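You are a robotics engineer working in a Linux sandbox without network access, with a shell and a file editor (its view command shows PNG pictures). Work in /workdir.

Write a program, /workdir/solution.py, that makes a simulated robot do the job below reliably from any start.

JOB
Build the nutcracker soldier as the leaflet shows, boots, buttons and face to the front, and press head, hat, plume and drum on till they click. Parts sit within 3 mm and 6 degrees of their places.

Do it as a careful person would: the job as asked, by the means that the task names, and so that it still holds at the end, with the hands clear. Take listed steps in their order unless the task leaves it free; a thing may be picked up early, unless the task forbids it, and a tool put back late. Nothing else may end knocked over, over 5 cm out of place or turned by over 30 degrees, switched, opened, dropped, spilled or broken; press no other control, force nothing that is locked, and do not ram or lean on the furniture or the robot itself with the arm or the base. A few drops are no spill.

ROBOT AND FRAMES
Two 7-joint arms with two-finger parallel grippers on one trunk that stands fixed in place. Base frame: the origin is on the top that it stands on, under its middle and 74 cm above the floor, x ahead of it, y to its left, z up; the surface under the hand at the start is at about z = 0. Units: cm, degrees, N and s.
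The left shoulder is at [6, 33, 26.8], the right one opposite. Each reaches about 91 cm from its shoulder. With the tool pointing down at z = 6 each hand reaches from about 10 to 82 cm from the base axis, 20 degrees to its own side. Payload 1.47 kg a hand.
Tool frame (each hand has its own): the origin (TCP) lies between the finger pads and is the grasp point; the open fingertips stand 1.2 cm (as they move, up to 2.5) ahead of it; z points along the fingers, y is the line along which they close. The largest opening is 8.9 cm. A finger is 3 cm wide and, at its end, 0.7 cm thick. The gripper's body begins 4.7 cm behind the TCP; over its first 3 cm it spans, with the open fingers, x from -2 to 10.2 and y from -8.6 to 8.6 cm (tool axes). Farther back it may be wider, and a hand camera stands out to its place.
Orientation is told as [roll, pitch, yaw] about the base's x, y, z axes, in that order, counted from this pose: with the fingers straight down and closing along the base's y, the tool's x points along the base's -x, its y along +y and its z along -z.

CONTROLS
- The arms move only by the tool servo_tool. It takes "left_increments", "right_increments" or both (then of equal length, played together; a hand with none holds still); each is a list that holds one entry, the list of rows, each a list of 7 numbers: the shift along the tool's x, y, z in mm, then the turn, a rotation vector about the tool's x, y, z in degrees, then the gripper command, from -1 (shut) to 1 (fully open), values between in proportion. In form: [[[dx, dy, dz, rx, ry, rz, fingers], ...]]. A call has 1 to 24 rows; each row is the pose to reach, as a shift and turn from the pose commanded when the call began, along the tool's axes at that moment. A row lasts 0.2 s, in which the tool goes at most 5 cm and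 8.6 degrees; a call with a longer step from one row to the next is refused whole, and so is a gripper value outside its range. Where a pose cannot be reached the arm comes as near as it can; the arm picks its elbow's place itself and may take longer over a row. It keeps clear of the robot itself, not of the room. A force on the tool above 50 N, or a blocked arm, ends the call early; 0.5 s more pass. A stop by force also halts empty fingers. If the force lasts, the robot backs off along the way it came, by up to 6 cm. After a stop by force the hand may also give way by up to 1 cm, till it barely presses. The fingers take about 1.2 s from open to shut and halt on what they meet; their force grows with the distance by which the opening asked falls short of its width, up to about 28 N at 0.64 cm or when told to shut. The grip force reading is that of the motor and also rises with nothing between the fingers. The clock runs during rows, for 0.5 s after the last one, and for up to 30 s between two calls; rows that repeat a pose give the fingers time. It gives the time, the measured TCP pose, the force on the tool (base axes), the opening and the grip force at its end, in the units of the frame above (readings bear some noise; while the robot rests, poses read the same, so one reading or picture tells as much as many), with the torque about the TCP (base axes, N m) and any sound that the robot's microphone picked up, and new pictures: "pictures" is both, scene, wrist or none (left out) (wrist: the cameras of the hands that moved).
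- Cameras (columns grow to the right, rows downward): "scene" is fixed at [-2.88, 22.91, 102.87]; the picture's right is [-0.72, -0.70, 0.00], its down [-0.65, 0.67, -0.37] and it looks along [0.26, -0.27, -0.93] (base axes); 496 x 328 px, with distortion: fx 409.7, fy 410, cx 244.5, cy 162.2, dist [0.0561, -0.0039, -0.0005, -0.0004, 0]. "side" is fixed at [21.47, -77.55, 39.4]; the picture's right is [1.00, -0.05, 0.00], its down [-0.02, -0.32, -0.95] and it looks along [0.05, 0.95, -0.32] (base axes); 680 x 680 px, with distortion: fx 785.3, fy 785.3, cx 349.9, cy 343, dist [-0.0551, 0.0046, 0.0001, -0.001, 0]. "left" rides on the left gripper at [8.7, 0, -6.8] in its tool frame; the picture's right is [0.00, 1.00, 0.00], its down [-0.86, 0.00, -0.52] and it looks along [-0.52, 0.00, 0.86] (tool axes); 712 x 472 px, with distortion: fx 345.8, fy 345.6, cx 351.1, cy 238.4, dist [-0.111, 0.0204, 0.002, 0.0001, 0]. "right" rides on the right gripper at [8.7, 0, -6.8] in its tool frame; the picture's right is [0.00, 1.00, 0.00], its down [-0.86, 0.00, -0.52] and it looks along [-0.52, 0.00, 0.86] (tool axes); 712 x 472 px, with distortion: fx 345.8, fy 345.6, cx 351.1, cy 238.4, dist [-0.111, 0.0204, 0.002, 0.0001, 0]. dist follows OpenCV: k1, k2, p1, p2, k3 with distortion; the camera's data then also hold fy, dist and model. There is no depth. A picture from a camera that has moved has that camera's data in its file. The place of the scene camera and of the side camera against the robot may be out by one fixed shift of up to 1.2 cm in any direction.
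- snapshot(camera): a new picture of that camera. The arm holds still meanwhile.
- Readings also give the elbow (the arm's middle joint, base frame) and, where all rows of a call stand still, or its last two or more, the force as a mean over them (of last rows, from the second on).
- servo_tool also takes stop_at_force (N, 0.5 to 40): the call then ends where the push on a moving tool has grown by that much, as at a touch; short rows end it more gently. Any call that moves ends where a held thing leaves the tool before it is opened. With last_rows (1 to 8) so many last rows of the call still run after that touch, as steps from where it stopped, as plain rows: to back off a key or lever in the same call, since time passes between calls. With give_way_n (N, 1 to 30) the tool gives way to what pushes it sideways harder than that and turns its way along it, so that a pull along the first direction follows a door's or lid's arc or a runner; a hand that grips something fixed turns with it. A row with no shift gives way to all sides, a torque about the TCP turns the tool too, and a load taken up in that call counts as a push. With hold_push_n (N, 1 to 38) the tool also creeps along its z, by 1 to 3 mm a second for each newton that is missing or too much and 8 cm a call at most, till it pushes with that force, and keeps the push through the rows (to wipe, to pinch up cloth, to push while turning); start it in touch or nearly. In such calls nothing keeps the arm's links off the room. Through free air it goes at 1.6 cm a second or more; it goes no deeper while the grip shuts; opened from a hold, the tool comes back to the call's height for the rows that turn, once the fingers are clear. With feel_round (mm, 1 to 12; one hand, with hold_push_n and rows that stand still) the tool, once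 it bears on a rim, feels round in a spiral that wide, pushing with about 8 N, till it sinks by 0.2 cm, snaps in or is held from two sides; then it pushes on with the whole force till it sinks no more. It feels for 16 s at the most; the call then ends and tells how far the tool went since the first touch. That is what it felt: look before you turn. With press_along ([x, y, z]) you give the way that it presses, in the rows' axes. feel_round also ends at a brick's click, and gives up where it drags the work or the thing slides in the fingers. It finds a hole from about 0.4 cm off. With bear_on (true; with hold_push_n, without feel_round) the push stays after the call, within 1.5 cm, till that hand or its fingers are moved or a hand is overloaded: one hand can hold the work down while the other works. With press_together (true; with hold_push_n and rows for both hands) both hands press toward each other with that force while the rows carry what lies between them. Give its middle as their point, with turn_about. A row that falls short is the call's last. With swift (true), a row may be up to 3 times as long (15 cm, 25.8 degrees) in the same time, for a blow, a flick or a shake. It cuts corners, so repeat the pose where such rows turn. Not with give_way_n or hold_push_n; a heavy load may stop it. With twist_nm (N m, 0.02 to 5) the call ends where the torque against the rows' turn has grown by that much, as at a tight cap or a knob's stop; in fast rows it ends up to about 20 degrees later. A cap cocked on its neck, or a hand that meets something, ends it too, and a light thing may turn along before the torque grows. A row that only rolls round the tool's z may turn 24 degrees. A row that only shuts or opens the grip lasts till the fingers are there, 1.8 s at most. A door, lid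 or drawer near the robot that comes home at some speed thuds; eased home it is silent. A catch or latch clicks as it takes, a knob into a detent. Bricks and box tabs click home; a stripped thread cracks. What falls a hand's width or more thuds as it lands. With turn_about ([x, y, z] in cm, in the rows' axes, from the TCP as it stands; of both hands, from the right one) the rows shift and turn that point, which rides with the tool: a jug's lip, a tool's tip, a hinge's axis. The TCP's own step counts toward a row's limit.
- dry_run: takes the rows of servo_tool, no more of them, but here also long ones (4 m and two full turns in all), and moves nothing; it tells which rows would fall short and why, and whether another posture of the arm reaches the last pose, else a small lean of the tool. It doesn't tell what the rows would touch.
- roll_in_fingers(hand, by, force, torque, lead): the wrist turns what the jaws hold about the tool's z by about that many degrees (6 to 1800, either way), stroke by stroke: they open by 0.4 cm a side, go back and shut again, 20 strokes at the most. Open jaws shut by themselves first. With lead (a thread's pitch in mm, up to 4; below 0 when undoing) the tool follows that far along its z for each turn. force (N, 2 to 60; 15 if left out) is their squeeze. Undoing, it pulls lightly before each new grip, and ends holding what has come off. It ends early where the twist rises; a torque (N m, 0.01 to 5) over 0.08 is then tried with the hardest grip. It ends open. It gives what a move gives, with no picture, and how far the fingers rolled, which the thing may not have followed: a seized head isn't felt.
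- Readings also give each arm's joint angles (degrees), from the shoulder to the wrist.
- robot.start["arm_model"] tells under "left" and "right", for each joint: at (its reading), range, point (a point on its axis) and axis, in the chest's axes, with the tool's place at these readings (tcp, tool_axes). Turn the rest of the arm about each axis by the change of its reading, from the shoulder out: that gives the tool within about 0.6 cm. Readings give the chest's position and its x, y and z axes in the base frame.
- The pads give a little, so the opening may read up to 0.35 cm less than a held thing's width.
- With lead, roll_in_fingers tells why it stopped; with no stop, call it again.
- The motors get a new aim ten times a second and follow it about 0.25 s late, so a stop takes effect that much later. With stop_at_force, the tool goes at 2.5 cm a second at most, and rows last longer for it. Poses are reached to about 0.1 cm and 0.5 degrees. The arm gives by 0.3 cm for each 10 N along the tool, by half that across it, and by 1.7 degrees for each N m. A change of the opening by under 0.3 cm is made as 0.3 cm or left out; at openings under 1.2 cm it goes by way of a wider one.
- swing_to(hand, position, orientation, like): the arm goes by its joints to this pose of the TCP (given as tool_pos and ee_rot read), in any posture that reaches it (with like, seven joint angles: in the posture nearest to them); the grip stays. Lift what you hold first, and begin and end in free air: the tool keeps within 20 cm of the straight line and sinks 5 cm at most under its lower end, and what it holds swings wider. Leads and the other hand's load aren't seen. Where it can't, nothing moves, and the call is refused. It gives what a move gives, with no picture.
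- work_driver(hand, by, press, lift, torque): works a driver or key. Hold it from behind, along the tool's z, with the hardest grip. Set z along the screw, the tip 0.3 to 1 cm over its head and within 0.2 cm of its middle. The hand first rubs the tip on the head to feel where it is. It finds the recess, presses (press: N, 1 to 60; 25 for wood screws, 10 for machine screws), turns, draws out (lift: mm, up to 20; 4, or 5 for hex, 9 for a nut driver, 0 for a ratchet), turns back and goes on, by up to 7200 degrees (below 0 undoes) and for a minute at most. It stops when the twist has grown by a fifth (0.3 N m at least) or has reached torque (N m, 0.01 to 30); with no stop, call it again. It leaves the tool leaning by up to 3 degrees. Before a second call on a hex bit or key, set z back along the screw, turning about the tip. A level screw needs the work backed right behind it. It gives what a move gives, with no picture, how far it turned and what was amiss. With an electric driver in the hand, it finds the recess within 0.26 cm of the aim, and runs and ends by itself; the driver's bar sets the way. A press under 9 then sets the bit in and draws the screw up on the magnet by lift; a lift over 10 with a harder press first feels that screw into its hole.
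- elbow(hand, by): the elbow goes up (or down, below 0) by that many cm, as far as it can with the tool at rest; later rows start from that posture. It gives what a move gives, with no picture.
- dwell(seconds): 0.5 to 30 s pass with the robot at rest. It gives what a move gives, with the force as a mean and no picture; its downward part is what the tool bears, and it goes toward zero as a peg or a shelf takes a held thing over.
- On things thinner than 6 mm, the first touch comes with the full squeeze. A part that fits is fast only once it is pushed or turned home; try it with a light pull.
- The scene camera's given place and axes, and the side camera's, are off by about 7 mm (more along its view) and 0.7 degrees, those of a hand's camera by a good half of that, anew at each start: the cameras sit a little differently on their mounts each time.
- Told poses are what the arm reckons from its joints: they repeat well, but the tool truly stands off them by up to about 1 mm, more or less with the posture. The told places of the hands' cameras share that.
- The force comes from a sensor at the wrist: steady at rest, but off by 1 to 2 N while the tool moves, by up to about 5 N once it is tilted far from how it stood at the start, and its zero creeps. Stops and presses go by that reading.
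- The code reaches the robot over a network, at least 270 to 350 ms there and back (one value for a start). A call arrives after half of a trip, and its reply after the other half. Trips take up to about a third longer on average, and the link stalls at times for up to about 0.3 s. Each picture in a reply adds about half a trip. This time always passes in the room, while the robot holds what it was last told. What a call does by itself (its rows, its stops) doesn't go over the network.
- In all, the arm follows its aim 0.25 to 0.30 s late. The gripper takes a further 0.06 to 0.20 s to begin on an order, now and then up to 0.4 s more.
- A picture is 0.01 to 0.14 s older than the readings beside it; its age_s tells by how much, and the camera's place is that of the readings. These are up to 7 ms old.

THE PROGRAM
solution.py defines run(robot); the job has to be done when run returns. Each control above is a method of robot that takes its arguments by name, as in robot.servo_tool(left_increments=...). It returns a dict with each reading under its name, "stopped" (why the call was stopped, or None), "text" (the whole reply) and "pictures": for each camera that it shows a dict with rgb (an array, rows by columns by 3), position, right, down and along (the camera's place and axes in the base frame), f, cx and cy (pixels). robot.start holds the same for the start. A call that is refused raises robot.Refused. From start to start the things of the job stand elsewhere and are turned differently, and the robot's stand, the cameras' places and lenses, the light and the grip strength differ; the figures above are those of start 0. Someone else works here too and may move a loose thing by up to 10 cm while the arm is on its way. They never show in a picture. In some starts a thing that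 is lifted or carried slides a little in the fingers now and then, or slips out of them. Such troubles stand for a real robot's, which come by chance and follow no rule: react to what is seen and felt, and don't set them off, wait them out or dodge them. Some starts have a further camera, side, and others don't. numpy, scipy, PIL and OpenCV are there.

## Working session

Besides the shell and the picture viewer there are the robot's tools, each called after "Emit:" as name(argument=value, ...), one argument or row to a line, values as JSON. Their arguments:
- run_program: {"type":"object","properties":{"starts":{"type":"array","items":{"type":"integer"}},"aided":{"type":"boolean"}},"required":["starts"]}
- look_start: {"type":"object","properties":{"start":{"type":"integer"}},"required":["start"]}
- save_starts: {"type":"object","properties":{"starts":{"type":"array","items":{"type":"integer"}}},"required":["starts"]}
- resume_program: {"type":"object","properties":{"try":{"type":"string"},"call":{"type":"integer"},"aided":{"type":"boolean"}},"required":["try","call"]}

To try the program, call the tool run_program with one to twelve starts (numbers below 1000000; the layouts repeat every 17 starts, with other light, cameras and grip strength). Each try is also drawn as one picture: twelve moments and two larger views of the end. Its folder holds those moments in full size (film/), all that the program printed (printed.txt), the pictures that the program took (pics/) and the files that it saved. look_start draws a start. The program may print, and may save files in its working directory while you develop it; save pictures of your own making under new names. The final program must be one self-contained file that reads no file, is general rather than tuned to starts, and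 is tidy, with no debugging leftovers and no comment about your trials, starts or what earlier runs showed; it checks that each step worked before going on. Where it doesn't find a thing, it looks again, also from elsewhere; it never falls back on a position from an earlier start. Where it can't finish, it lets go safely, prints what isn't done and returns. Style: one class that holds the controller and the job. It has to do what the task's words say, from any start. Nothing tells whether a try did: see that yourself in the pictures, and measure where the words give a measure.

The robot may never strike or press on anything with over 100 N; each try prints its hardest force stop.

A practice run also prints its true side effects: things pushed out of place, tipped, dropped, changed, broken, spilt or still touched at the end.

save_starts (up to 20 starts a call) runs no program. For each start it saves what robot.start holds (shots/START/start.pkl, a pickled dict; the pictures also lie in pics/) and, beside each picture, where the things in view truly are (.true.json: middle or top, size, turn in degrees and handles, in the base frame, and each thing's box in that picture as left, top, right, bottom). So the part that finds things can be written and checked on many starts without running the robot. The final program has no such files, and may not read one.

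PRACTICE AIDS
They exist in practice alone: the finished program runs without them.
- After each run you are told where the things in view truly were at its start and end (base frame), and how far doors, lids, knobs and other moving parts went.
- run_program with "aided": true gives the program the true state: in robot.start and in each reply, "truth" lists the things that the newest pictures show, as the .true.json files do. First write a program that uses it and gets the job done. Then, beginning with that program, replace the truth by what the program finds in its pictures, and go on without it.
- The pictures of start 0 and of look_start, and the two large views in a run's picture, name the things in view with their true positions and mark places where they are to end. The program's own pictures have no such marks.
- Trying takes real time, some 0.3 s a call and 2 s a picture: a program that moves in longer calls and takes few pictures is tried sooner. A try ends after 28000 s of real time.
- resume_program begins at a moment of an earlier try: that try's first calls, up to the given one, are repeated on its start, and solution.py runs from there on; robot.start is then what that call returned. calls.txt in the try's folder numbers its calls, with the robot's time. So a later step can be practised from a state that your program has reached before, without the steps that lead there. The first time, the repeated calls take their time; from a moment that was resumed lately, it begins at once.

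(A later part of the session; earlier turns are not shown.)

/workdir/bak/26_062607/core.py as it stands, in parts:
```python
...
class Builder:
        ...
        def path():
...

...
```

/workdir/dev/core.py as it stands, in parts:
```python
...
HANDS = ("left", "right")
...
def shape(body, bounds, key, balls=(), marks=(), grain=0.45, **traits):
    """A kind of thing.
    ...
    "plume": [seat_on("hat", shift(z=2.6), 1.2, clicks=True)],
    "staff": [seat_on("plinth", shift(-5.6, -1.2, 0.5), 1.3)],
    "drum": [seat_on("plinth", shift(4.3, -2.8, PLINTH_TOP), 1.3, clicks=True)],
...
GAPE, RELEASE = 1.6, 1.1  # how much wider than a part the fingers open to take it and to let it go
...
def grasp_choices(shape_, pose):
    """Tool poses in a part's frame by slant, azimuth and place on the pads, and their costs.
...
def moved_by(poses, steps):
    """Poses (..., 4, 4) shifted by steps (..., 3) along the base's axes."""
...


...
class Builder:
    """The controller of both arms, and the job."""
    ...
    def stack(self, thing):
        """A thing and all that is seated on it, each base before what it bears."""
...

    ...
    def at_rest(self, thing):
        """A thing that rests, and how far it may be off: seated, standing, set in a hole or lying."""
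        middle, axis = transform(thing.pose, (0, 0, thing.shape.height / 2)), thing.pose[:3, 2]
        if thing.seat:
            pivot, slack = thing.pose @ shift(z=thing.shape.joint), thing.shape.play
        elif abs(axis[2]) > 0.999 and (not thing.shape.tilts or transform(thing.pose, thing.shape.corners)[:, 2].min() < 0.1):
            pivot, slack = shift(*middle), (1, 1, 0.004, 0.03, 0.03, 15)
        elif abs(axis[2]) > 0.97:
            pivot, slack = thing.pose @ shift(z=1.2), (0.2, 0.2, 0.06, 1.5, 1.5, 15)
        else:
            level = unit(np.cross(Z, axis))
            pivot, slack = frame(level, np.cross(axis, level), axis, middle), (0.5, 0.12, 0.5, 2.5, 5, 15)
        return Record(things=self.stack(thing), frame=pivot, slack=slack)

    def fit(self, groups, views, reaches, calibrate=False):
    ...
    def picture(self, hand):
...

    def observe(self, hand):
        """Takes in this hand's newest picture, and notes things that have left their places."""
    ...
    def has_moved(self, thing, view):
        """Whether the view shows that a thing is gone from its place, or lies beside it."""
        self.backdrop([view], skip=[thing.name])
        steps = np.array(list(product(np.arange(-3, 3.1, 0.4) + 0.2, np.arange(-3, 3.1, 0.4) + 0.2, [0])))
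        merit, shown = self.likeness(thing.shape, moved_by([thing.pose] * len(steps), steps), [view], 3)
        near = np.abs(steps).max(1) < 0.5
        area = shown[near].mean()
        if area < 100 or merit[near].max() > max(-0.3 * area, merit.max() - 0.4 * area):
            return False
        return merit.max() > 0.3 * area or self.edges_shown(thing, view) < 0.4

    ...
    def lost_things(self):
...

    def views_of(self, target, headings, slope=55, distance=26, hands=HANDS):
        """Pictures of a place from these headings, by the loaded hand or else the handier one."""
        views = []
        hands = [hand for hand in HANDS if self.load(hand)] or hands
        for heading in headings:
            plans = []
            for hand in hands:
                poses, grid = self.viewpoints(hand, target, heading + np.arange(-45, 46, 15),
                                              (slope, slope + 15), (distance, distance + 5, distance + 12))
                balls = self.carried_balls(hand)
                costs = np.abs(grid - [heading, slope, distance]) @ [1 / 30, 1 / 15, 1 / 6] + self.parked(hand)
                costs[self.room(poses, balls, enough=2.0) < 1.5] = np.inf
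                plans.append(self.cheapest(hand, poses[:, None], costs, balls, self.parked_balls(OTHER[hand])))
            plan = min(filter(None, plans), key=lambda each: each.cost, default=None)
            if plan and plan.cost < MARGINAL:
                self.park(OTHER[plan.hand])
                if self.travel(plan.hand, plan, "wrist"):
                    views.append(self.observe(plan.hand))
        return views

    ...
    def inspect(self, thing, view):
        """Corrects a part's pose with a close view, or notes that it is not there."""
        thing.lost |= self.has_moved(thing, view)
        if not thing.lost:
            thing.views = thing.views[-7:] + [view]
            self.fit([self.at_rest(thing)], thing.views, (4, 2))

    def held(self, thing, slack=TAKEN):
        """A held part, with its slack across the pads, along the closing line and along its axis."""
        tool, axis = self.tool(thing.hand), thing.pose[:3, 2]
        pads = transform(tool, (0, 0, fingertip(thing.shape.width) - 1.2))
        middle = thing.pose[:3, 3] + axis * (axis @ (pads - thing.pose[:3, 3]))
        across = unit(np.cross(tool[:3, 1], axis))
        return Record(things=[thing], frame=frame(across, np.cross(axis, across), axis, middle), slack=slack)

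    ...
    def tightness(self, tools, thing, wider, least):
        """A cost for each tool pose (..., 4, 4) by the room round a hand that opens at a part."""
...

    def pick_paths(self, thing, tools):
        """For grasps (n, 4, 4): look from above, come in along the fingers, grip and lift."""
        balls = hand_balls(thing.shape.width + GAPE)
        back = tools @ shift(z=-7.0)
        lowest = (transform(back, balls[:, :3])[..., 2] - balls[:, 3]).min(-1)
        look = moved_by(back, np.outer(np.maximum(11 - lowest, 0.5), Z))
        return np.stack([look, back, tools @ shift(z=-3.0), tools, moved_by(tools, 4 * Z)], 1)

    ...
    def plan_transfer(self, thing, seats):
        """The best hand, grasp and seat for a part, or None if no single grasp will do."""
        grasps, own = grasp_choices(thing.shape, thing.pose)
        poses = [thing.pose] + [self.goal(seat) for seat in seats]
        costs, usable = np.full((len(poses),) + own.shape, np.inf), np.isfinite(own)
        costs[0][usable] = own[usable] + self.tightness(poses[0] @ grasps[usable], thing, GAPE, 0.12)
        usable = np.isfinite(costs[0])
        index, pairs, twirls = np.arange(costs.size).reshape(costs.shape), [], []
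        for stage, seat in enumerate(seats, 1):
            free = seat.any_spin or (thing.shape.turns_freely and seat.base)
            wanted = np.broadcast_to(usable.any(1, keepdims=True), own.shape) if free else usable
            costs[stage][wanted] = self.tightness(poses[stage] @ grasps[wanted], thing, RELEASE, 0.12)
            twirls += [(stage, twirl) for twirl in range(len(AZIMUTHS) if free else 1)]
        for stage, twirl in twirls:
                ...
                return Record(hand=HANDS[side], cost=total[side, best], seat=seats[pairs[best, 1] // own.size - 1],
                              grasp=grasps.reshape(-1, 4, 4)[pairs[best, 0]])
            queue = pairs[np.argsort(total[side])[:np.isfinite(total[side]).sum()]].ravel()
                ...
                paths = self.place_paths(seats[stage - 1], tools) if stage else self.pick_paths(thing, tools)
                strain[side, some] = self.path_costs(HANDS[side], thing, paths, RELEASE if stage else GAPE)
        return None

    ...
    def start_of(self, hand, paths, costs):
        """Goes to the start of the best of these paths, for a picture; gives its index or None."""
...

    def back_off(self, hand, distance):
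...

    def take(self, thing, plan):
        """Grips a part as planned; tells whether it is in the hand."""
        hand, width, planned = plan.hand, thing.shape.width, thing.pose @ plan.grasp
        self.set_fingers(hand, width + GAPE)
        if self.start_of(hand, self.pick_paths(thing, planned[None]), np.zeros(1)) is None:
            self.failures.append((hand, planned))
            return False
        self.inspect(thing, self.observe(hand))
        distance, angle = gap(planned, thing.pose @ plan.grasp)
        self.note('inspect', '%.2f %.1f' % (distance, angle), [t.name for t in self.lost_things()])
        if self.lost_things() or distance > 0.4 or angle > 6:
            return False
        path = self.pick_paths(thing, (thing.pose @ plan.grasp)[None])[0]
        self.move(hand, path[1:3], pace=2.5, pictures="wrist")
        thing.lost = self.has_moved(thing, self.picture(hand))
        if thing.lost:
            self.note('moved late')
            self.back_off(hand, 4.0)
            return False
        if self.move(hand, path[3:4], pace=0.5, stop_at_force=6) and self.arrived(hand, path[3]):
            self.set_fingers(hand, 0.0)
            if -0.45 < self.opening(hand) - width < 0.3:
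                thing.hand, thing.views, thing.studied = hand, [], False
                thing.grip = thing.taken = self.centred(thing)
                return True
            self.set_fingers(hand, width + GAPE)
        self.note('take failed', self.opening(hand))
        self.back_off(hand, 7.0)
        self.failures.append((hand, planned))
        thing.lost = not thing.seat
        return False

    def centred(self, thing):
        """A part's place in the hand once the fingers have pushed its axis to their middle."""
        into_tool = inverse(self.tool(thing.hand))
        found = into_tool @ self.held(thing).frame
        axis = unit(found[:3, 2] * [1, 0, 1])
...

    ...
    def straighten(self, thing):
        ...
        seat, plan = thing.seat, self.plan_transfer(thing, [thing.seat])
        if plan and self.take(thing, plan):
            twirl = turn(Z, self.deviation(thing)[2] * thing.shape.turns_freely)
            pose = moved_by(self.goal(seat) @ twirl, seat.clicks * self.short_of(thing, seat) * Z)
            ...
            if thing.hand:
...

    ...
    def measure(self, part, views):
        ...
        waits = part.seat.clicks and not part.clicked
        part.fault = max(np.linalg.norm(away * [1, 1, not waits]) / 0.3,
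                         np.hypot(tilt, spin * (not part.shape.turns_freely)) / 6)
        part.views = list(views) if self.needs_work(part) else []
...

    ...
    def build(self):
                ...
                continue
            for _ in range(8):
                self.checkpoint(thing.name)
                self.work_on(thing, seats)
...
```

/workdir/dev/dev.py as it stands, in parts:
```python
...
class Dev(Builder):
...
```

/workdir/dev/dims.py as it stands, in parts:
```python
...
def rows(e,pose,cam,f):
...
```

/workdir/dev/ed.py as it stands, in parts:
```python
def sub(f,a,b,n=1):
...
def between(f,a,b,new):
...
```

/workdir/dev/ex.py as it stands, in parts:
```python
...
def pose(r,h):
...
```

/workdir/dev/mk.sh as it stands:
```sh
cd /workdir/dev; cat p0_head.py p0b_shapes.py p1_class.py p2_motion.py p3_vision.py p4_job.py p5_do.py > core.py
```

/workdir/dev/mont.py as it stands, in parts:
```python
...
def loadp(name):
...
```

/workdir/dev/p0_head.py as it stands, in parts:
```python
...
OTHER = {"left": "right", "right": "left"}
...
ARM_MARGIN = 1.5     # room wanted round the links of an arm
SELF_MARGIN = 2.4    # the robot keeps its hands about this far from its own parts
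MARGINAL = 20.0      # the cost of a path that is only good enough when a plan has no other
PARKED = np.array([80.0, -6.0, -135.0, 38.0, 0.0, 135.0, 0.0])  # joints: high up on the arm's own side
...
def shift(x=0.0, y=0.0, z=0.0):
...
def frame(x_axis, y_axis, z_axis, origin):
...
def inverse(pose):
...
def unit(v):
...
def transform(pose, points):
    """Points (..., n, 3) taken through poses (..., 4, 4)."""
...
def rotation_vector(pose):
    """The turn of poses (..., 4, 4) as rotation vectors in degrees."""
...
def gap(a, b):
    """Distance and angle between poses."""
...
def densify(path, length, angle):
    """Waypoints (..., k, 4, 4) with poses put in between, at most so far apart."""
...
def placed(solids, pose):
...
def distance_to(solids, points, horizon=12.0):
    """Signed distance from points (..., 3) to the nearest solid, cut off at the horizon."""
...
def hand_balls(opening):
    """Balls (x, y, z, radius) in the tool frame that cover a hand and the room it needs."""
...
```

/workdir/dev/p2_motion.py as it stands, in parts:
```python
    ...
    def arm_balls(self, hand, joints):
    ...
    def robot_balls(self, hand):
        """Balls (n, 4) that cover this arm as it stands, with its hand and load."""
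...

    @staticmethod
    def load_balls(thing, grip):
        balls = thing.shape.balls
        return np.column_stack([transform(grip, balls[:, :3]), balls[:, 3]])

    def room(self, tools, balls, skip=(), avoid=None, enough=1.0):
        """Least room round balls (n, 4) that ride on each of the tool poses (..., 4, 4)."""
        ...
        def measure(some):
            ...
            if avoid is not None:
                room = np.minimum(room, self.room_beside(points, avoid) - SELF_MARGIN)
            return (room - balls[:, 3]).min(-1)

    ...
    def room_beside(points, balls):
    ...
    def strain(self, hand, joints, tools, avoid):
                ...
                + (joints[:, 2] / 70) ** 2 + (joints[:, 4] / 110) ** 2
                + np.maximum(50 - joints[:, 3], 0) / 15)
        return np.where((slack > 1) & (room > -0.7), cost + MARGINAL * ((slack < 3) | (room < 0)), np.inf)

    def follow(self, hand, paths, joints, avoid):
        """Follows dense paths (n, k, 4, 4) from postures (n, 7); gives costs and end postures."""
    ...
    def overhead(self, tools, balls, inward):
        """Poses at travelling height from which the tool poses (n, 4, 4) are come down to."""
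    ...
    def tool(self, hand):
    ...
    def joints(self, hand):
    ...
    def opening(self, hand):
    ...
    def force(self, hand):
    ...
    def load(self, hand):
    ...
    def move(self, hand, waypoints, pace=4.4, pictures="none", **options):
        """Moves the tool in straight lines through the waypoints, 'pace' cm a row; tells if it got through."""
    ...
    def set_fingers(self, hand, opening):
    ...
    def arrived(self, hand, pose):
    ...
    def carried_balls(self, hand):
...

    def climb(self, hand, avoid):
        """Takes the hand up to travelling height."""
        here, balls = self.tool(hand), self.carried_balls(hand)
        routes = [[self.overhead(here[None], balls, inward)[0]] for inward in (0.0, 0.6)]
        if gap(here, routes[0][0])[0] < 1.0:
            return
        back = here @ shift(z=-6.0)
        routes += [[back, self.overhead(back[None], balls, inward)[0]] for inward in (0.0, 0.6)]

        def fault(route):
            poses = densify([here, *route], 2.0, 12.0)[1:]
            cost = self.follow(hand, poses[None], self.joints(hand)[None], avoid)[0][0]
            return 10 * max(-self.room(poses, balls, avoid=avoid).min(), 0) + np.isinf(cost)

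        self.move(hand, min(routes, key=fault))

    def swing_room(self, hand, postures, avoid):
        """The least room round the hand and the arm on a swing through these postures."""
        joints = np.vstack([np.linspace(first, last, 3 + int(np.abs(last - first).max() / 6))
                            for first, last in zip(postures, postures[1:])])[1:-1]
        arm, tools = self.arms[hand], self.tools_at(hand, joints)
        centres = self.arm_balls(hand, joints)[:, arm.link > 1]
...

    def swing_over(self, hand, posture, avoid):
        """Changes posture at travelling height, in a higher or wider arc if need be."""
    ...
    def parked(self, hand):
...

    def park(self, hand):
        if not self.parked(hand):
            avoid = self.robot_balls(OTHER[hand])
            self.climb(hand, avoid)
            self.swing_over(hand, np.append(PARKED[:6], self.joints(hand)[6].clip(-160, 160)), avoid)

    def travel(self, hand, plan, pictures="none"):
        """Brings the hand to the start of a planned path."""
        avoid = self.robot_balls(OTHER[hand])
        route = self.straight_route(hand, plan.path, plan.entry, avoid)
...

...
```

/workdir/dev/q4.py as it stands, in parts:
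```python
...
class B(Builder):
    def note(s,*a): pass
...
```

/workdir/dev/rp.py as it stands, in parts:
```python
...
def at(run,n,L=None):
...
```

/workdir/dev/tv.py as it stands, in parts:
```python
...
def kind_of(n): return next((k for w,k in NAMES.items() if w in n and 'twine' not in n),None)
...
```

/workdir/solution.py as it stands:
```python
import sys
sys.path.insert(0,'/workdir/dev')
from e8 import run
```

```bash
cd /workdir/dev && export OMP_NUM_THREADS=1 OPENBLAS_NUM_THREADS=1; python3 - <<'E'
from rp import *
L=loadp('017_start2')
for t,r in L[1:]:
    if 303<=r['n']<=309 and 'left_tool_pos' in r:
        b,v,_=at('017_start2',r['n'],L); a=r['args']; rows=np.array(list(v for k,v in a[1].items() if 'incr' in k)[0][0]) if a[0]=='servo_tool' else None
        print(r['n'],a[0],[k for k in a[1] if 'incr' in k],None if rows is None else (len(rows),rows[-1]),'\n  R',b.tool('right')[:3,3],r['right_ee_rot'],b.joints('right'),b.force('right'),r['right_moment'],'\n  L',b.tool('left')[:3,3],b.joints('left'))
        if r['stopped']:
            print(r['text'][-500:]); T=b.tool('right'); HB=hand_balls(b.opening('right')); P=transform(T,HB[:,:3]); A=b.arm_balls('right',b.joints('right')[None])[0]
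            for k,t in b.things.items():
                S=placed(t.shape.bounds,t.pose); d=distance_to(S,P,30)-HB[:,3]; print(k,t.pose[:3,3],d.min().round(1),HB[d.argmin()],(distance_to(S,A,30)-b.arms['right'].radius).min().round(1))
            print((distance_to(STAND,P,30)-HB[:,3]).min(),A)
E
```

```text
303 swing_to [] None 
  R [27.96 13.45 31.71] [-0.2, -32.1, -34.2] [ 75.   14.8   4.   87.  -30.1  92.1 -64.1] [1.6 1.6 0.2] [-0.19, 0.21, -0.18] 
  L [31.12 16.6  14.58] [  59.6  -61.7 -104.1  175.9   47.6   32.8 -153.6]
304 servo_tool ['right_increments'] (4, array([ 68.33,  -0.21, 109.64,   0.  ,  -0.  ,  -0.  ,   1.  ])) 
  R [27.97 13.48 18.89] [-0.1, -32.0, -34.3] [ 73.   18.9   4.8 101.6 -32.   75.5 -55.3] [1.7 1.7 0.7] [-0.18, 0.26, -0.19] 
  L [31.12 16.59 14.58] [  59.7  -61.7 -104.1  175.9   47.6   32.8 -153.6]
305 servo_tool ['left_increments'] (9, array([223.03,   0.32, -60.17,   0.  ,  -0.  ,   0.  ,  -0.3 ])) 
  R [27.95 13.48 18.86] [-0.1, -32.0, -34.3] [ 73.   18.9   4.8 101.7 -32.   75.4 -55.2] [1.7 1.7 0.7] [-0.2, 0.25, -0.21] 
  L [29.16 22.23 19.53] [  25.1  -50.5  -82.8  177.8   37.7   59.1 -137. ]
306 servo_tool ['right_increments'] (16, array([-23.02,  53.09,  16.06,  26.41,  -0.06,  42.42,   1.  ])) 
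  R [33.08 14.97 21.07] [0.0, -31.8, -84.1] [ 69.   44.6  -2.6  55.7 -13.7 107.6 -30.1] [-0.6  2.2  2.7] [0.17, -0.09, -0.05] 
  L [29.23 22.29 19.43] [  26.   -50.2  -83.8  177.5   37.8   59.  -137.5]
r_force: 0.0
right_joint angles: [69.0, 44.6, -2.6, 55.7, -13.7, 107.6, -30.1]
right_elbow: [14.89, -10.4, 44.0]
right joints allow a turn about the tool's z of: [220.0, -150.0]
chest position: [0.01, -0.01, 26.8]
chest axes: [[1.0, 0.0, 0.0], [0.0, 1.0, 0.0], [0.0, 0.0, 1.0]]
stops so far: 1, the hardest at 50 N
stopped in row 16 (right hand): the force on the tool passed its limit at 50 N (the readings are from after the stop) (hand on the other arm); the commanded pose is now the measured one
plinth [29.42  5.29  0.02] 16.6 [1.25 4.77 0.88 0.36] 24.6
rack [28.87 30.59  0.  ] 16.6 [0.42 4.77 0.88 0.36] 24.6
leaflet [59.48 -0.72 -0.11] 16.8 [ 0.    6.96 -5.27  1.2 ] 24.5
tin [ 36.71 -38.36  -0.  ] 25.0 [  0.    0.9 -17.    5. ] 22.6
staff [33.61  9.22  0.38] 6.6 [-1.25  4.77  0.88  0.36] 22.5
plume [29.93  4.54 21.62] 6.6 [-1.25 -4.77  0.88  0.36] 18.4
coat [29.87  4.58  8.82] 7.6 [-1.25 -4.77  0.88  0.36] 24.5
hat [29.92  4.55 19.02] 5.6 [-1.25 -4.77  0.88  0.36] 19.5
drum [ 39.48 -19.7   -0.  ] 25.0 [  0.    0.9 -17.    5. ] 24.6
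head [29.9   4.56 15.22] 5.6 [-1.25 -4.77  0.88  0.36] 22.5
one leg [28.77  3.96  0.52] 12.6 [-1.25 -4.77  0.88  0.36] 24.6
other leg [30.91  5.25  0.51] 11.6 [-1.25 -4.77  0.88  0.36] 24.6
one arm [26.92  2.8   7.92] 9.6 [-1.25 -4.77  0.88  0.36] 24.6
other arm [32.82  6.37  7.91] 7.6 [-1.25 -4.77  0.88  0.36] 24.5
glass [38.49 57.83 -2.  ] 21.0 [ 9.5  0.  -8.   3. ] 23.5
17.0 [[  6.01 -33.01  26.8 ]
 [  1.81 -31.4   26.8 ]
 [ -2.58 -29.71  26.8 ]
 [ -1.1  -25.87  30.97]
 [  2.74 -23.38  34.73]
 [  9.33 -24.36  36.19]
 [ 10.8  -20.52  40.36]
 [ 12.28 -16.68  44.53]
 [ 14.95 -10.4   43.98]
 [ 19.09 -12.15  44.13]
 [ 23.05 -13.81  44.27]
 [ 24.27  -8.29  51.11]
 [ 21.21  -2.73  50.23]
 [ 20.39   2.96  49.25]
 [ 22.32   7.48  48.35]
 [ 26.52  11.16  48.12]
 [ 31.69  13.44  48.46]
 [ 34.4   19.77  47.22]
 [ 30.33  21.28  46.03]
 [ 26.71  22.62  44.97]
 [ 31.97  25.69  38.46]
 [ 31.73  28.06  42.28]]
307 servo_tool ['left_increments'] (7, array([173.39,  -0.3 , -61.13,   0.1 ,   0.23,  -0.05,  -0.3 ])) 
  R [33.09 14.97 21.25] [0.0, -31.4, -84.1] [ 68.9  44.3  -2.6  55.9 -13.6 107.4 -30.1] [-0.3  0.7  2.4] [0.18, 0.02, 0.0] 
  L [27.33 28.06 32.56] [  -2.9  -64.6  -55.6  169.7   39.9   83.2 -109. ]
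308 servo_tool ['right_increments'] (4, array([-107.48,  -18.94,  -59.19,   -0.  ,    0.4 ,   -0.  ,    1.  ])) 
  R [31.74  8.79 31.87] [0.1, -31.9, -84.1] [ 68.4  28.5  -2.4  64.2 -15.7 114.7 -32.9] [-0.7  1.8  0.8] [-0.16, -0.11, 0.02] 
  L [27.36 28.01 32.56] [  -2.7  -64.6  -55.7  169.7   40.    83.1 -109.1]
309 swing_to [] None 
  R [26.58 -1.05 80.7 ] [48.5, 22.1, -64.3] [ 68.8   1.6   3.8  25.4 -22.9 103.3 -48.7] [4.  1.1 0.2] [-0.12, 0.42, 0.26] 
  L [27.35 27.99 32.57] [  -2.7  -64.7  -55.7  169.8   40.    83.1 -109.1]
```

```bash
cd /workdir/dev && export OMP_NUM_THREADS=1 OPENBLAS_NUM_THREADS=1; python3 - <<'E'
from rp import *
L=loadp('017_start2')
for t,r in L[1:]:
    if 284<=r['n']<=303 and 'left_tool_pos' in r:
        b=Builder.__new__(Builder); b.state=r; a=r['args']; h=a[1].get('hand') or [k for k in a[1] if 'incr' in k][0].split('_')[0]
        print(r['n'],a[0],h,b.tool(h)[:3,3],r[h+'_ee_rot'],b.joints(h),np.round(a[1].get('like',[]),0),[l[:150] for l in r['text'].split('\n') if 'reach' in l])
print(b.state['left_joint angles'], pickle.load(open('/workdir/runs/017_start2/start.pkl','rb'))['arm_model']['left']['range'])
E
```

```text
284 servo_tool right [33.28 16.15 18.8 ] [0.1, -32.1, -84.1] [ 68.7  49.   -1.6  51.9 -14.2 107.3 -29.4] [] []
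285 servo_tool right [27.94 13.4  18.74] [-0.2, -31.7, -34.0] [ 71.2  18.7   6.7 102.1 -32.5  75.2 -55.1] [] []
286 servo_tool left [23.01 61.94 61.75] [1.9, -4.7, -24.1] [  71.2   -6.9 -122.8   38.4   -2.4  134.9  102.2] [] []
287 servo_tool right [27.98 13.38 31.81] [-0.2, -31.7, -34.0] [ 71.2  14.5   8.3  87.2 -30.8  92.2 -63.8] [] []
288 swing_to right [ 23.01 -61.93  61.85] [0.6, 5.0, -171.2] [  72.6   -7.7 -122.6   37.3   -3.6  135.4  -61.8] [  80.   -6. -135.   38.    0.  135.  -64.] []
289 swing_to left [31.53 17.62 36.84] [-20.9, 89.4, 82.8] [  31.4  -73.   -42.4  171.    56.6   51.7 -102.9] [  35.  -76.  -45.  172.   52.   48. -100.] []
290 servo_tool left [31.63 17.67 17.78] [-18.9, 89.4, 84.8] [  42.1  -10.9  -67.8  169.3   75.9   82.9 -163.5] [] []
291 servo_tool left [32.04 13.6  10.41] [-24.5, 89.5, 84.4] [  75.3  -75.1 -116.5  170.5   51.3   19.1 -166.2] [] []
292 servo_tool left [33.   10.84 10.4 ] [-24.1, 89.5, 84.9] [  78.5  -89.4 -118.   169.9   45.7    5.1 -163.5] [] []
293 servo_tool left [32.98 10.84 10.41] [-25.0, 89.5, 83.9] [  78.5  -89.3 -118.   169.9   45.7    5.1 -163.5] [] []
294 servo_tool left [33.05 10.93 10.62] [42.7, 89.9, 151.7] [  78.3  -88.9 -117.8  169.9   45.8    5.8 -163. ] [] []
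295 servo_tool left [33.02 10.95 10.4 ] [46.4, 89.9, 155.3] [  78.5  -89.  -118.3  169.7   45.6    6.  -163.2] [] []
297 servo_tool left [33.02 10.95 10.4 ] [45.3, 89.9, 154.3] [  78.5  -89.  -118.3  169.7   45.6    6.  -163.3] [] []
299 servo_tool left [31.07 16.62 10.45] [42.5, 89.9, 151.5] [  69.3  -64.8 -117.8  171.3   45.1   30.5 -161.5] [] []
301 servo_tool left [31.09 16.57 14.6 ] [40.0, 89.8, 149.0] [  59.5  -61.6 -104.   176.    47.6   32.8 -153.5] [] ["left hand out of reach, approached as far as the arm can: row 2 (row 2: the arm would meet the robot's body; short by 3.4 cm and 0.0 degrees)"]
302 servo_tool left [31.12 16.6  14.58] [46.8, 89.9, 155.7] [  59.6  -61.7 -104.1  175.9   47.6   32.8 -153.6] [] ["left hand out of reach, approached as far as the arm can: row 1 (row 1: the arm would meet the robot's body; short by 3.7 cm and 0.0 degrees)"]
303 swing_to right [27.96 13.45 31.71] [-0.2, -32.1, -34.2] [ 75.   14.8   4.   87.  -30.1  92.1 -64.1] [ 76.  14.   3.  87. -30.  92. -64.] []
[59.6, -61.7, -104.1, 175.9, 47.6, 32.8, -153.6] [[-175.0, 175.0], [-116.0, 118.0], [-175.0, 175.0], [-3.0, 181.0], [-175.0, 175.0], [-95.0, 178.0], [-175.0, 175.0]]
```

```bash
cd /workdir/dev && cat > e9.py <<'E'
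from dev import *
import dev,core
def run(robot):
    b=Dev(robot); pickle.dump(robot.start,open('start.pkl','wb')); out=[]
    s=8 if any(abs(q['centre'][0]-16.6)<.11 and abs(q['centre'][1]-32.3)<.11 for q in robot.start['truth']) else 6
    for k,p in pickle.load(open(f'/workdir/dev/lay{s}.pkl','rb')).items(): b.things[k].pose=p
    for hand in HANDS: b.move(hand,[moved_by(b.aim[hand],max(37-b.aim[hand][2,3],0.1)*Z)])
    for hand in HANDS: b.park(hand)
    t=min([b.things['one leg'],b.things['other leg']],key=lambda t:t.pose[0,3])
    G,own=grasp_choices(t.shape,t.pose); ok=np.isfinite(own); G=G[ok]; T=t.pose@G
    core.SELF_MARGIN=0; k=np.flatnonzero(np.isfinite(b.tightness(T,t,GAPE,0.12))); k=k[np.random.default_rng(0).permutation(len(k))[:110]]
    for hand in HANDS:
        b.set_fingers(hand,3.7)
        for i in k:
            st=inverse(b.aim[hand])@T[i:i+1]; rows=np.hstack([10*st[:,:3,3],rotation_vector(st),[[2*3.7/8.9-1]]]).tolist()
            try: r=robot.dry_run(**{hand+'_increments':[rows]})
            except robot.Refused as e: r={'text':str(e)}
            out.append((hand,T[i],G[i],r['text']))
    pickle.dump(out,open('out.pkl','wb'))
E
sed -i 's/e8/e9/' ../solution.py
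```

```text
(no output)
```

Emit:
run_program(
  starts=[8,6],
  aided=true,
)

```text
start 8: the program ran to its end; ended at 54 s after 114 calls; force stops 0; side effects: none; picture: runs/018_start8/film.png
truly, at the start (base frame, cm): nutcracker plinth middle [34.9, 0.6, 1.6], turned -21.0 degrees; booted leg middle [16.6, 32.3, 1.0], turned -41.0 degrees; booted leg middle [23.5, 11.1, 1.4], turned 141.0 degrees; soldier coat middle [9.9, -16.9, 3.9], turned 149.0 degrees; soldier arm middle [44.2, 12.5, 3.7], turned -151.0 degrees; soldier arm middle [14.4, 2.8, 3.7], turned 0.0 degrees; gilt staff middle [38.7, 19.1, 8.3], turned -90.0 degrees; soldier head middle [26.8, -24.4, 1.9], turned -138.0 degrees; soldier hat middle [32.8, -12.6, 1.9], turned -58.0 degrees; hat plume middle [38.5, 25.0, 3.2], turned -90.0 degrees; toy drum middle [44.0, -22.0, 1.4], turned -97.0 degrees; drying rack middle [31.5, 22.0, 1.2], turned -90.0 degrees; nutcracker leaflet middle [60.7, -1.0, 13.3], turned -90.0 degrees; art brush middle [40.0, 48.8, 12.6], turned -40.0 degrees; art brush middle [40.5, 50.5, 12.6], turned 8.0 degrees; art brush middle [39.8, 51.5, 12.5], turned 5.0 degrees
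truly, at the end (base frame, cm): nutcracker plinth middle [34.9, 0.6, 1.6], turned -21.0 degrees; booted leg middle [16.6, 32.3, 1.0], turned -41.0 degrees; booted leg middle [23.5, 11.1, 1.4], turned 141.0 degrees; soldier coat middle [9.9, -16.9, 3.9], turned 149.0 degrees; soldier arm middle [44.2, 12.5, 3.7], turned -151.0 degrees; soldier arm middle [14.4, 2.8, 3.7], turned 0.0 degrees; gilt staff middle [38.7, 19.1, 8.3], turned -90.0 degrees; soldier head middle [26.8, -24.4, 1.9], turned -138.0 degrees; soldier hat middle [32.8, -12.6, 1.9], turned -58.0 degrees; hat plume middle [38.5, 25.0, 3.2], turned -90.0 degrees; toy drum middle [44.0, -22.0, 1.4], turned -97.0 degrees

start 6: the program ran to its end; ended at 93 s after 226 calls; force stops 0; side effects: none; picture: runs/018_start6/film.png
truly, at the start (base frame, cm): nutcracker plinth middle [21.9, 6.6, 1.6], turned -43.0 degrees; booted leg middle [3.0, 10.1, 1.1], turned -59.0 degrees; booted leg middle [9.1, 22.6, 4.8], turned 51.0 degrees; soldier coat middle [-1.7, -13.6, 3.9], turned 137.0 degrees; soldier arm middle [39.3, 26.9, 3.7], turned -100.0 degrees; soldier arm middle [14.1, -10.5, 3.7], turned 150.0 degrees; gilt staff middle [30.7, 22.8, 8.3], turned -92.0 degrees; soldier head middle [16.8, -27.1, 1.9], turned -103.0 degrees; soldier hat middle [27.1, -7.2, 1.9], turned 5.0 degrees; hat plume middle [30.8, 28.7, 3.2], turned -92.0 degrees; toy drum middle [25.8, -22.4, 1.4], turned -103.0 degrees; art brush middle [30.0, 48.8, 12.6], turned -40.0 degrees; art brush middle [29.0, 48.2, 12.6], turned -72.0 degrees; art brush middle [30.5, 50.5, 12.6], turned 8.0 degrees; nutcracker leaflet middle [50.2, -0.8, 13.3], turned -89.0 degrees; art brush middle [29.8, 51.5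, 12.5], turned 5.0 degrees
truly, at the end (base frame, cm): nutcracker plinth middle [21.9, 6.6, 1.6], turned -43.0 degrees; booted leg middle [3.0, 10.1, 1.1], turned -59.0 degrees; booted leg middle [9.1, 22.6, 4.8], turned 51.0 degrees; soldier coat middle [-1.7, -13.6, 3.9], turned 137.0 degrees; soldier arm middle [39.3, 26.9, 3.7], turned -100.0 degrees; soldier arm middle [14.1, -10.5, 3.7], turned 150.0 degrees; gilt staff middle [30.7, 22.8, 8.3], turned -92.0 degrees; soldier head middle [16.8, -27.1, 1.9], turned -103.0 degrees; soldier hat middle [27.1, -7.2, 1.9], turned 5.0 degrees; hat plume middle [30.8, 28.7, 3.2], turned -92.0 degrees; toy drum middle [25.8, -22.4, 1.4], turned -103.0 degrees
```

```bash
cd /workdir/dev && export OMP_NUM_THREADS=1 OPENBLAS_NUM_THREADS=1; cat > q15.py <<'E'
from rp import *
import re,collections
for s in (8,6):
    out=pickle.load(open(f'/workdir/runs/018_start{s}/out.pkl','rb')); HB=hand_balls(3.7); rows=[]
    print(collections.Counter((h,re.sub(r'[\d.]+','#',t.split(';')[-1])[:90]) for h,_,_,t in out))
    n=len(out)//2
    for i in range(n):
        T,G=out[i][1:3]; d=distance_to(STAND,transform(T,HB[:,:3]))-HB[:,3]; grp=[d[HB[:,3]<.7].min(),d[(HB[:,3]>.7)&(HB[:,3]<1.3)].min(),d[HB[:,3]>1.3].min()]
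        rows.append((min(grp),np.array(grp),''.join('-' if 'no clear' in out[i+j*n][3] or 'lean' in out[i+j*n][3] else 'LR'[j] for j in (0,1)),T[:3,2],G[2,3]))
    for r in sorted(rows,key=lambda r:-r[0])[:45]: print(*r[1:4],'%.1f'%r[4])
E
python3 q15.py
```

```text
Counter({('right', ' no clear posture reaches the last pose from here)'): 50, ('left', ' no clear posture reaches the last pose from here)'): 46, ('left', 'every row is in reach'): 4, ('right', ' it does with the tool turned by [#, #, -#] degrees about the base axes)'): 4, ('left', ' it does with the tool turned by [-#, #, #] degrees about the base axes)'): 2, ('left', ' another posture of the arm reaches the last pose)'): 2})
[2.04 3.68 4.11] L- [-0.33 -0.38 -0.86] 3.4
[2.01 3.62 4.11] L- [-0.33 -0.38 -0.86] 3.4
[2.   3.06 2.49] L- [-0.17 -0.2  -0.96] 3.7
[1.98 3.04 2.49] L- [-0.17 -0.2  -0.96] 3.7
[2.04 3.68 1.63] L- [-0.33 -0.38 -0.86] 3.4
[2.01 3.62 1.63] L- [-0.33 -0.38 -0.86] 3.4
[1.34 1.91 1.72] -- [-0.17 -0.2  -0.96] 4.9
[1.34 1.91 1.72] -- [-0.17 -0.2  -0.96] 4.9
[1.34 1.9  1.72] -- [-0.17 -0.2  -0.96] 4.9
[1.34 1.9  1.72] -- [-0.17 -0.2  -0.96] 4.9
[1.34 3.06 3.16] -- [-0.33 -0.38 -0.86] 4.6
[1.31 3.06 3.16] -- [-0.33 -0.38 -0.86] 4.6
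[1.31 2.91 3.16] -- [-0.33 -0.38 -0.86] 4.6
[1.34 3.06 1.24] -- [-0.33 -0.38 -0.86] 4.6
[1.31 3.06 1.24] -- [-0.33 -0.38 -0.86] 4.6
[1.31 2.91 1.24] -- [-0.33 -0.38 -0.86] 4.6
[1.12 2.13 2.21] -- [-0.36 -0.04 -0.93] 5.8
[1.12 2.13 2.55] -- [-0.36 -0.04 -0.93] 5.8
[2.   3.06 0.99] -- [-0.17 -0.2  -0.96] 3.7
[1.98 3.04 0.99] -- [-0.17 -0.2  -0.96] 3.7
[0.89 1.04 1.01] -- [-0.17 -0.2  -0.96] 5.8
[0.89 1.04 1.01] -- [-0.17 -0.2  -0.96] 5.8
[0.89 2.28 2.45] -- [-0.33 -0.38 -0.86] 5.5
[0.89 2.28 1.13] -- [-0.33 -0.38 -0.86] 5.5
[1.34 1.9  0.88] -- [-0.17 -0.2  -0.96] 4.9
[1.34 1.9  0.88] -- [-0.17 -0.2  -0.96] 4.9
[1.34 1.91 0.88] -- [-0.17 -0.2  -0.96] 4.9
[1.34 1.91 0.88] -- [-0.17 -0.2  -0.96] 4.9
[0.88 1.04 1.  ] -- [-0.17 -0.2  -0.96] 5.8
[0.86 2.28 2.45] -- [-0.33 -0.38 -0.86] 5.5
[0.86 2.28 1.13] -- [-0.33 -0.38 -0.86] 5.5
[0.86 2.28 2.45] -- [-0.33 -0.38 -0.86] 5.5
[0.86 2.28 1.13] -- [-0.33 -0.38 -0.86] 5.5
[0.85 1.04 1.  ] -- [-0.17 -0.2  -0.96] 5.8
[0.76 1.42 2.1 ] -- [-0.36 -0.04 -0.93] 6.7
[0.76 1.42 1.76] -- [-0.36 -0.04 -0.93] 6.7
[0.68 1.55 1.74] -- [-0.33 -0.38 -0.86] 6.4
[0.68 1.55 1.01] -- [-0.33 -0.38 -0.86] 6.4
[0.53 1.55 1.74] -- [-0.33 -0.38 -0.86] 6.4
[0.53 1.55 1.01] -- [-0.33 -0.38 -0.86] 6.4
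[0.46 1.55 1.74] -- [-0.33 -0.38 -0.86] 6.4
[0.46 1.55 1.01] -- [-0.33 -0.38 -0.86] 6.4
[1.6  0.41 0.62] -- [-0.02  0.36 -0.93] 5.5
[1.6  0.41 1.03] -- [-0.02  0.36 -0.93] 5.5
[0.89 1.04 0.4 ] -- [-0.17 -0.2  -0.96] 5.8
Counter({('left', ' another posture of the arm reaches the last pose)'): 98, ('right', ' another posture of the arm reaches the last pose)'): 61, ('right', 'every row is in reach'): 37, ('left', ' it does with the tool turned by [#, #, -#] degrees about the base axes)'): 12, ('right', ' it does with the tool turned by [#, #, -#] degrees about the base axes)'): 12})
[3.78 3.71 3.58] LR [ 0.05 -0.26 -0.96] 2.5
[3.78 3.71 3.08] LR [ 0.05 -0.26 -0.96] 2.5
[3.82 3.08 3.93] LR [-0.29 -0.18 -0.94] 2.2
[3.7  3.01 3.87] LR [-0.29 -0.18 -0.94] 2.2
[3.62 2.97 3.82] LR [-0.29 -0.18 -0.94] 2.2
[2.96 3.51 3.98] -- [ 0.16 -0.47 -0.87] 3.7
[2.92 3.5  3.51] -- [ 0.16 -0.47 -0.87] 3.7
[2.88 3.48 3.41] -- [ 0.16 -0.47 -0.87] 3.7
[2.84 3.47 3.31] -- [ 0.16 -0.47 -0.87] 3.7
[2.74 3.78 3.57] LR [-0.18 -0.37 -0.91] 3.4
[2.73 3.78 3.87] LR [-0.18 -0.37 -0.91] 3.4
[2.72 3.76 3.8 ] LR [-0.18 -0.37 -0.91] 3.4
[2.72 3.76 3.42] LR [-0.18 -0.37 -0.91] 3.4
[2.7  3.72 3.27] LR [-0.18 -0.37 -0.91] 3.4
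[2.69 3.71 3.79] LR [-0.18 -0.37 -0.91] 3.4
[2.74 2.58 2.56] LR [ 0.05 -0.26 -0.96] 3.7
[2.73 2.56 2.48] LR [ 0.05 -0.26 -0.96] 3.7
[2.74 2.46 3.15] LR [-0.29 -0.18 -0.94] 3.4
[2.72 2.45 3.12] LR [-0.29 -0.18 -0.94] 3.4
[2.69 2.43 3.1 ] LR [-0.29 -0.18 -0.94] 3.4
[2.65 2.41 3.05] LR [-0.29 -0.18 -0.94] 3.4
[2.73 2.57 2.41] LR [ 0.05 -0.26 -0.96] 3.7
[2.58 2.37 2.98] LR [-0.29 -0.18 -0.94] 3.4
[2.55 2.35 2.96] LR [-0.29 -0.18 -0.94] 3.4
[2.73 2.57 2.33] LR [ 0.05 -0.26 -0.96] 3.7
[3.98 2.31 2.56] LR [-0.07 -0.05 -1.  ] 2.5
[3.96 2.3  2.53] LR [-0.07 -0.05 -1.  ] 2.5
[3.79 3.07 2.27] LR [-0.29 -0.18 -0.94] 2.2
[3.86 2.25 2.44] LR [-0.07 -0.05 -1.  ] 2.5
[3.74 3.04 2.24] LR [-0.29 -0.18 -0.94] 2.2
[3.84 2.23 2.41] LR [-0.07 -0.05 -1.  ] 2.5
[3.72 3.03 2.23] LR [-0.29 -0.18 -0.94] 2.2
[3.67 3.   2.2 ] LR [-0.29 -0.18 -0.94] 2.2
[3.77 2.19 2.46] LR [-0.07 -0.05 -1.  ] 2.5
[2.25 3.42 2.19] -- [-0.08 -0.56 -0.83] 4.6
[3.65 2.98 2.19] LR [-0.29 -0.18 -0.94] 2.2
[2.16 2.58 3.2 ] -- [ 0.16 -0.47 -0.87] 4.9
[2.16 2.58 2.88] -- [ 0.16 -0.47 -0.87] 4.9
[3.63 2.24 2.07] LR [-0.41  0.01 -0.91] 2.2
[1.93 2.77 2.55] LR [-0.18 -0.37 -0.91] 4.6
[1.93 2.77 2.89] LR [-0.18 -0.37 -0.91] 4.6
[1.92 2.76 2.47] LR [-0.18 -0.37 -0.91] 4.6
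[1.84 1.82 2.03] LR [-0.29 -0.18 -0.94] 4.6
[2.75 2.59 1.69] LR [ 0.05 -0.26 -0.96] 3.7
[2.67 2.42 1.62] LR [-0.29 -0.18 -0.94] 3.4
```

```bash
cd /workdir/dev && export OMP_NUM_THREADS=1 OPENBLAS_NUM_THREADS=1; cat > q16.py <<'E'
from rp import *
for f in sorted(glob.glob('/workdir/runs/0*/notes.txt')):
    run=f.split('/')[-2]; N=open(f).read()
    if run[:3]<sys.argv[1] or 'DROPPED' not in N and 'left the tool' not in N or not os.path.exists(f'/workdir/runs/{run}/log.pkl'): continue
    L=[x for x in loadp(run)[1:] if 'left_tool_pos' in x[1]]
    for i,(t,r) in enumerate(L):
        for k,(p,h) in L[i-1][1].get('belief',{}).items():
            if i and h and not r['belief'][k][1] and np.allclose(r['belief'][k][0][:3,:3],np.eye(3)):
                j=i-1
                while L[j][1]['belief'][k][1]: j-=1
                kind=k.split()[-1]; later=[q for _,x in L[i+1:i+6] for q in x.get('truth') or [] if kind_of(q['name'])==kind and np.hypot(*(np.array(q['centre'][:2])-r[h+'_tool_pos'][:2]))<30]
                print(run,r['n'],k,r['args'][0],'calls since grip',i-j,'from',L[i-1][1][h+'_tool_pos'],'to',r[h+'_tool_pos'],'picked',L[j+1][1][h+'_tool_pos'],(r['stopped'] or '')[:60],r.get('heard'),later and (later[-1]['centre'],later[-1]['tilt']))
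E
python3 q16.py 010
```

```text
014_start16 100 other leg servo_tool calls since grip 16 from [21.47, 21.22, 8.14] to [21.47, 21.22, 8.14] picked [37.35, 37.51, 7.11]  None ([19.7, 22.7, 5.9], 0)
014_start16 206 other arm servo_tool calls since grip 2 from [46.84, 33.55, 11.15] to [31.69, -3.87, 23.3] picked [46.84, 33.55, 11.15] stopped in row 24 (left hand): the held thing left the tool; thud ([34.7, -5.6, 0.7], 90)
014_start6 285 head servo_tool calls since grip 10 from [16.01, -14.04, 4.73] to [16.01, -14.04, 4.73] picked [16.41, -25.6, 7.93]  None ([15.0, -13.7, 1.9], 90)
014_start6 400 drum servo_tool calls since grip 2 from [26.02, -22.42, 7.56] to [27.18, -14.9, 8.07] picked [26.02, -22.42, 7.56] stopped in row 4 (left hand): the held thing left the tool;  None ([21.7, -20.9, 1.8], 90)
```

```bash
cd /workdir/dev && python3 - <<'E'
from ed import *
sub('p0_head.py','SELF_MARGIN = 2.4 ','SELF_MARGIN = 1.6 ')
sub('p0_head.py','SELF_MARGIN = 1.6    # the robot keeps its hands about this far from its own parts','SELF_MARGIN = 1.6    # the robot keeps its hands about this far from its stand')
sub('p2_motion.py','self.room_beside(points, avoid) - SELF_MARGIN)','self.room_beside(points, avoid) - 2.0)')
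sub('p2_motion.py','+ np.maximum(50 - joints[:, 3], 0) / 15)','+ np.maximum(np.abs(joints[:, 3] - 102) - 52, 0) / 12)')
between('p2_motion.py','    def climb(','    def swing_room(','''    def climb(self, hand, avoid):
        """Takes the hand up to travelling height, by another way if the arm falls short."""
        balls, untried = self.carried_balls(hand), list(product(range(3), (0.0, 0.6)))

        def fault(route):
            poses = densify([here, *route], 2.0, 12.0)[1:]
            cost = self.follow(hand, poses[None], self.joints(hand)[None], avoid)[0][0]
            return 10 * max(-self.room(poses, balls, avoid=avoid).min(), 0) + (cost > MARGINAL) + np.isinf(cost)

        for _ in range(3):
            here = self.tool(hand)
            if self.overhead(here[None], balls, 0.0)[0][2, 3] < here[2, 3] + 1:
                return
            outward = unit((here[:3, 3] - self.arms[hand].point[0]) * [1, 1, 0])
            firsts = np.array([here, here @ shift(z=-6.0), moved_by(here, 7 * (outward + Z))])
            routes = [[firsts[k], self.overhead(firsts[k, None], balls, inward)[0]] for k, inward in untried]
            best = int(np.argmin([fault(route) for route in routes]))
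            self.move(hand, routes[best])
            del untried[best]

''')
between('p2_motion.py','    def park(self','    def travel(','''    def park(self, hand):
        """Takes an arm out of the other one's way; tells whether it is."""
        if not self.parked(hand):
            avoid = self.robot_balls(OTHER[hand])
            self.climb(hand, avoid)
            self.swing_over(hand, np.append(PARKED[:6], self.joints(hand)[6].clip(-160, 160)), avoid)
        return self.parked(hand)

''')
sub('p4_job.py','''            if plan and plan.cost < MARGINAL:
                self.park(OTHER[plan.hand])
                if self.travel(plan.hand, plan, "wrist"):
                    views.append(self.observe(plan.hand))''','''            if plan and plan.cost < MARGINAL and self.park(OTHER[plan.hand]) and self.travel(plan.hand, plan, "wrist"):
                views.append(self.observe(plan.hand))''')
sub('p4_job.py','''steps = np.array(list(product(np.arange(-3, 3.1, 0.4) + 0.2, np.arange(-3, 3.1, 0.4) + 0.2, [0])))''','''steps = 0.4 * np.array(list(product(range(-8, 9), range(-8, 9), [0])))''')
sub('p4_job.py','''        thing.lost |= self.has_moved(thing, view)
        if not thing.lost:
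            thing.views''','''        thing.lost |= not thing.seat and self.has_moved(thing, view)
        if not thing.lost:
            thing.views''')
sub('p5_do.py','thing.lost = self.has_moved(thing, self.picture(hand))','thing.lost = not thing.seat and self.has_moved(thing, self.picture(hand))')
# gape
sub('p4_job.py','''    def pick_paths(''','''    @staticmethod
    def gape(thing):
        return RELEASE if thing.seat else GAPE

    def pick_paths(''')
sub('p4_job.py','balls = hand_balls(thing.shape.width + GAPE)','balls = hand_balls(thing.shape.width + self.gape(thing))')
sub('p4_job.py','thing, GAPE, 0.12)','thing, self.gape(thing), 0.12)')
sub('p4_job.py','RELEASE if stage else GAPE)','RELEASE if stage else self.gape(thing))')
between('p5_do.py','    def take(','    def centred(','''    def take(self, thing, plan):
        """Grips a part as planned; tells whether it is in the hand."""
        hand, width, planned = plan.hand, thing.shape.width, thing.pose @ plan.grasp
        self.set_fingers(hand, width + self.gape(thing))
        if self.start_of(hand, self.pick_paths(thing, planned[None]), np.zeros(1)) is None:
            self.failures.append((hand, planned))
            return False
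        self.inspect(thing, self.observe(hand))
        distance, angle = gap(planned, thing.pose @ plan.grasp)
        self.note('inspect', '%.2f %.1f' % (distance, angle), [t.name for t in self.lost_things()])
        if self.lost_things() or distance > 0.4 or angle > 6:
            return False
        path = self.pick_paths(thing, (thing.pose @ plan.grasp)[None])[0]
        self.move(hand, path[1:3], pace=2.5, pictures="wrist", stop_at_force=12)
        if self.arrived(hand, path[2]):
            thing.lost = not thing.seat and self.has_moved(thing, self.picture(hand))
            if thing.lost:
                self.note('moved late')
                self.back_off(hand, 4.0)
                return False
            untouched = self.move(hand, path[3:4], pace=0.5, stop_at_force=6)
            if untouched and self.arrived(hand, path[3]):
                self.set_fingers(hand, 0.0)
                if -0.45 < self.opening(hand) - width < 0.3:
                    thing.hand, thing.views, thing.studied = hand, [], False
                    thing.grip = thing.taken = self.centred(thing)
                    return True
                self.set_fingers(hand, width + self.gape(thing))
                untouched = False
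            thing.lost = not (untouched or thing.seat)
            self.move(hand, path[1:2], pace=1.0)
        self.note('take failed', self.opening(hand))
        self.failures.append((hand, planned))
        return False

''')
sub('p5_do.py','pace=2.5, pictures="wrist", stop_at_force=12)','pace=2.5, pictures="wrist")')
sub('p5_do.py','''        if plan and self.take(thing, plan):
            twirl''','''        if plan and (plan.cost < 5 or thing.fault > 1.5) and self.take(thing, plan):
            twirl''')
sub('p5_do.py','''        part.fault = max(np.linalg.norm(away * [1, 1, not waits]) / 0.3,
''','''        lean = np.radians(tilt) * abs(part.shape.height / 2 - part.shape.joint)
        part.fault = max(np.linalg.norm(away * [1, 1, not waits]) / 0.3, lean / 0.3,
''')
sub('p0b_shapes.py','shift(-5.6, -1.2, 0.5), 1.3)','shift(-5.6, -1.2, 0.42), 1.38)')
sub('p5_do.py','''            for _ in range(8):
                self.checkpoint''','''            for _ in range(14):
                self.checkpoint''')
sub('p4_job.py','''        return Record(things=[thing], frame=frame(across''','''        return Record(things=[thing], frame=frame(across''')
sub('p3_vision.py','''        return Record(things=self.stack(thing), frame=pivot, slack=slack)''','''        return Record(things=self.stack(thing), frame=pivot,
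                      slack=np.array(slack) * [1, 1, 1, 1, 1, 0.001 if thing.shape.turns_freely else 1])''')
E
sh mk.sh; grep -n "def at_rest" -A16 core.py | tail -8; cp stub.py ../solution.py; (export OMP_NUM_THREADS=1 OPENBLAS_NUM_THREADS=1; python3 tp.py 8 6 > o1 2>&1; cat o1)
```

```text
1329-        else:
1330-            level = unit(np.cross(Z, axis))
1331-            pivot, slack = frame(level, np.cross(axis, level), axis, middle), (0.5, 0.12, 0.5, 2.5, 5, 15)
1332-        return Record(things=self.stack(thing), frame=pivot,
1333-                      slack=np.array(slack) * [1, 1, 1, 1, 1, 0.001 if thing.shape.turns_freely else 1])
1334-
1335-    def fit(self, groups, views, reaches, calibrate=False):
1336-        """Fits groups of things to the edges in the views; gives each one's share of edges found.
8 61s legL l s90 a-47 c10.9 >rack r s0 a135 c0.4|legL l s-120 a-19 c10.0 >table r s75 a161 c3.3|arm l s15 a0 c2.2|arm l s0 a0 c1.0|headL l s-60 a-145 c4.1
6 50s leg r s-30 a15 c0.9|legL r s120 a90 c15.4 >table l s60 a75 c10.4 >rack r s0 a0 c0.4|arm l s0 a15 c1.6|arm r s0 a0 c1.0|headL l s60 a65 c7.5
```

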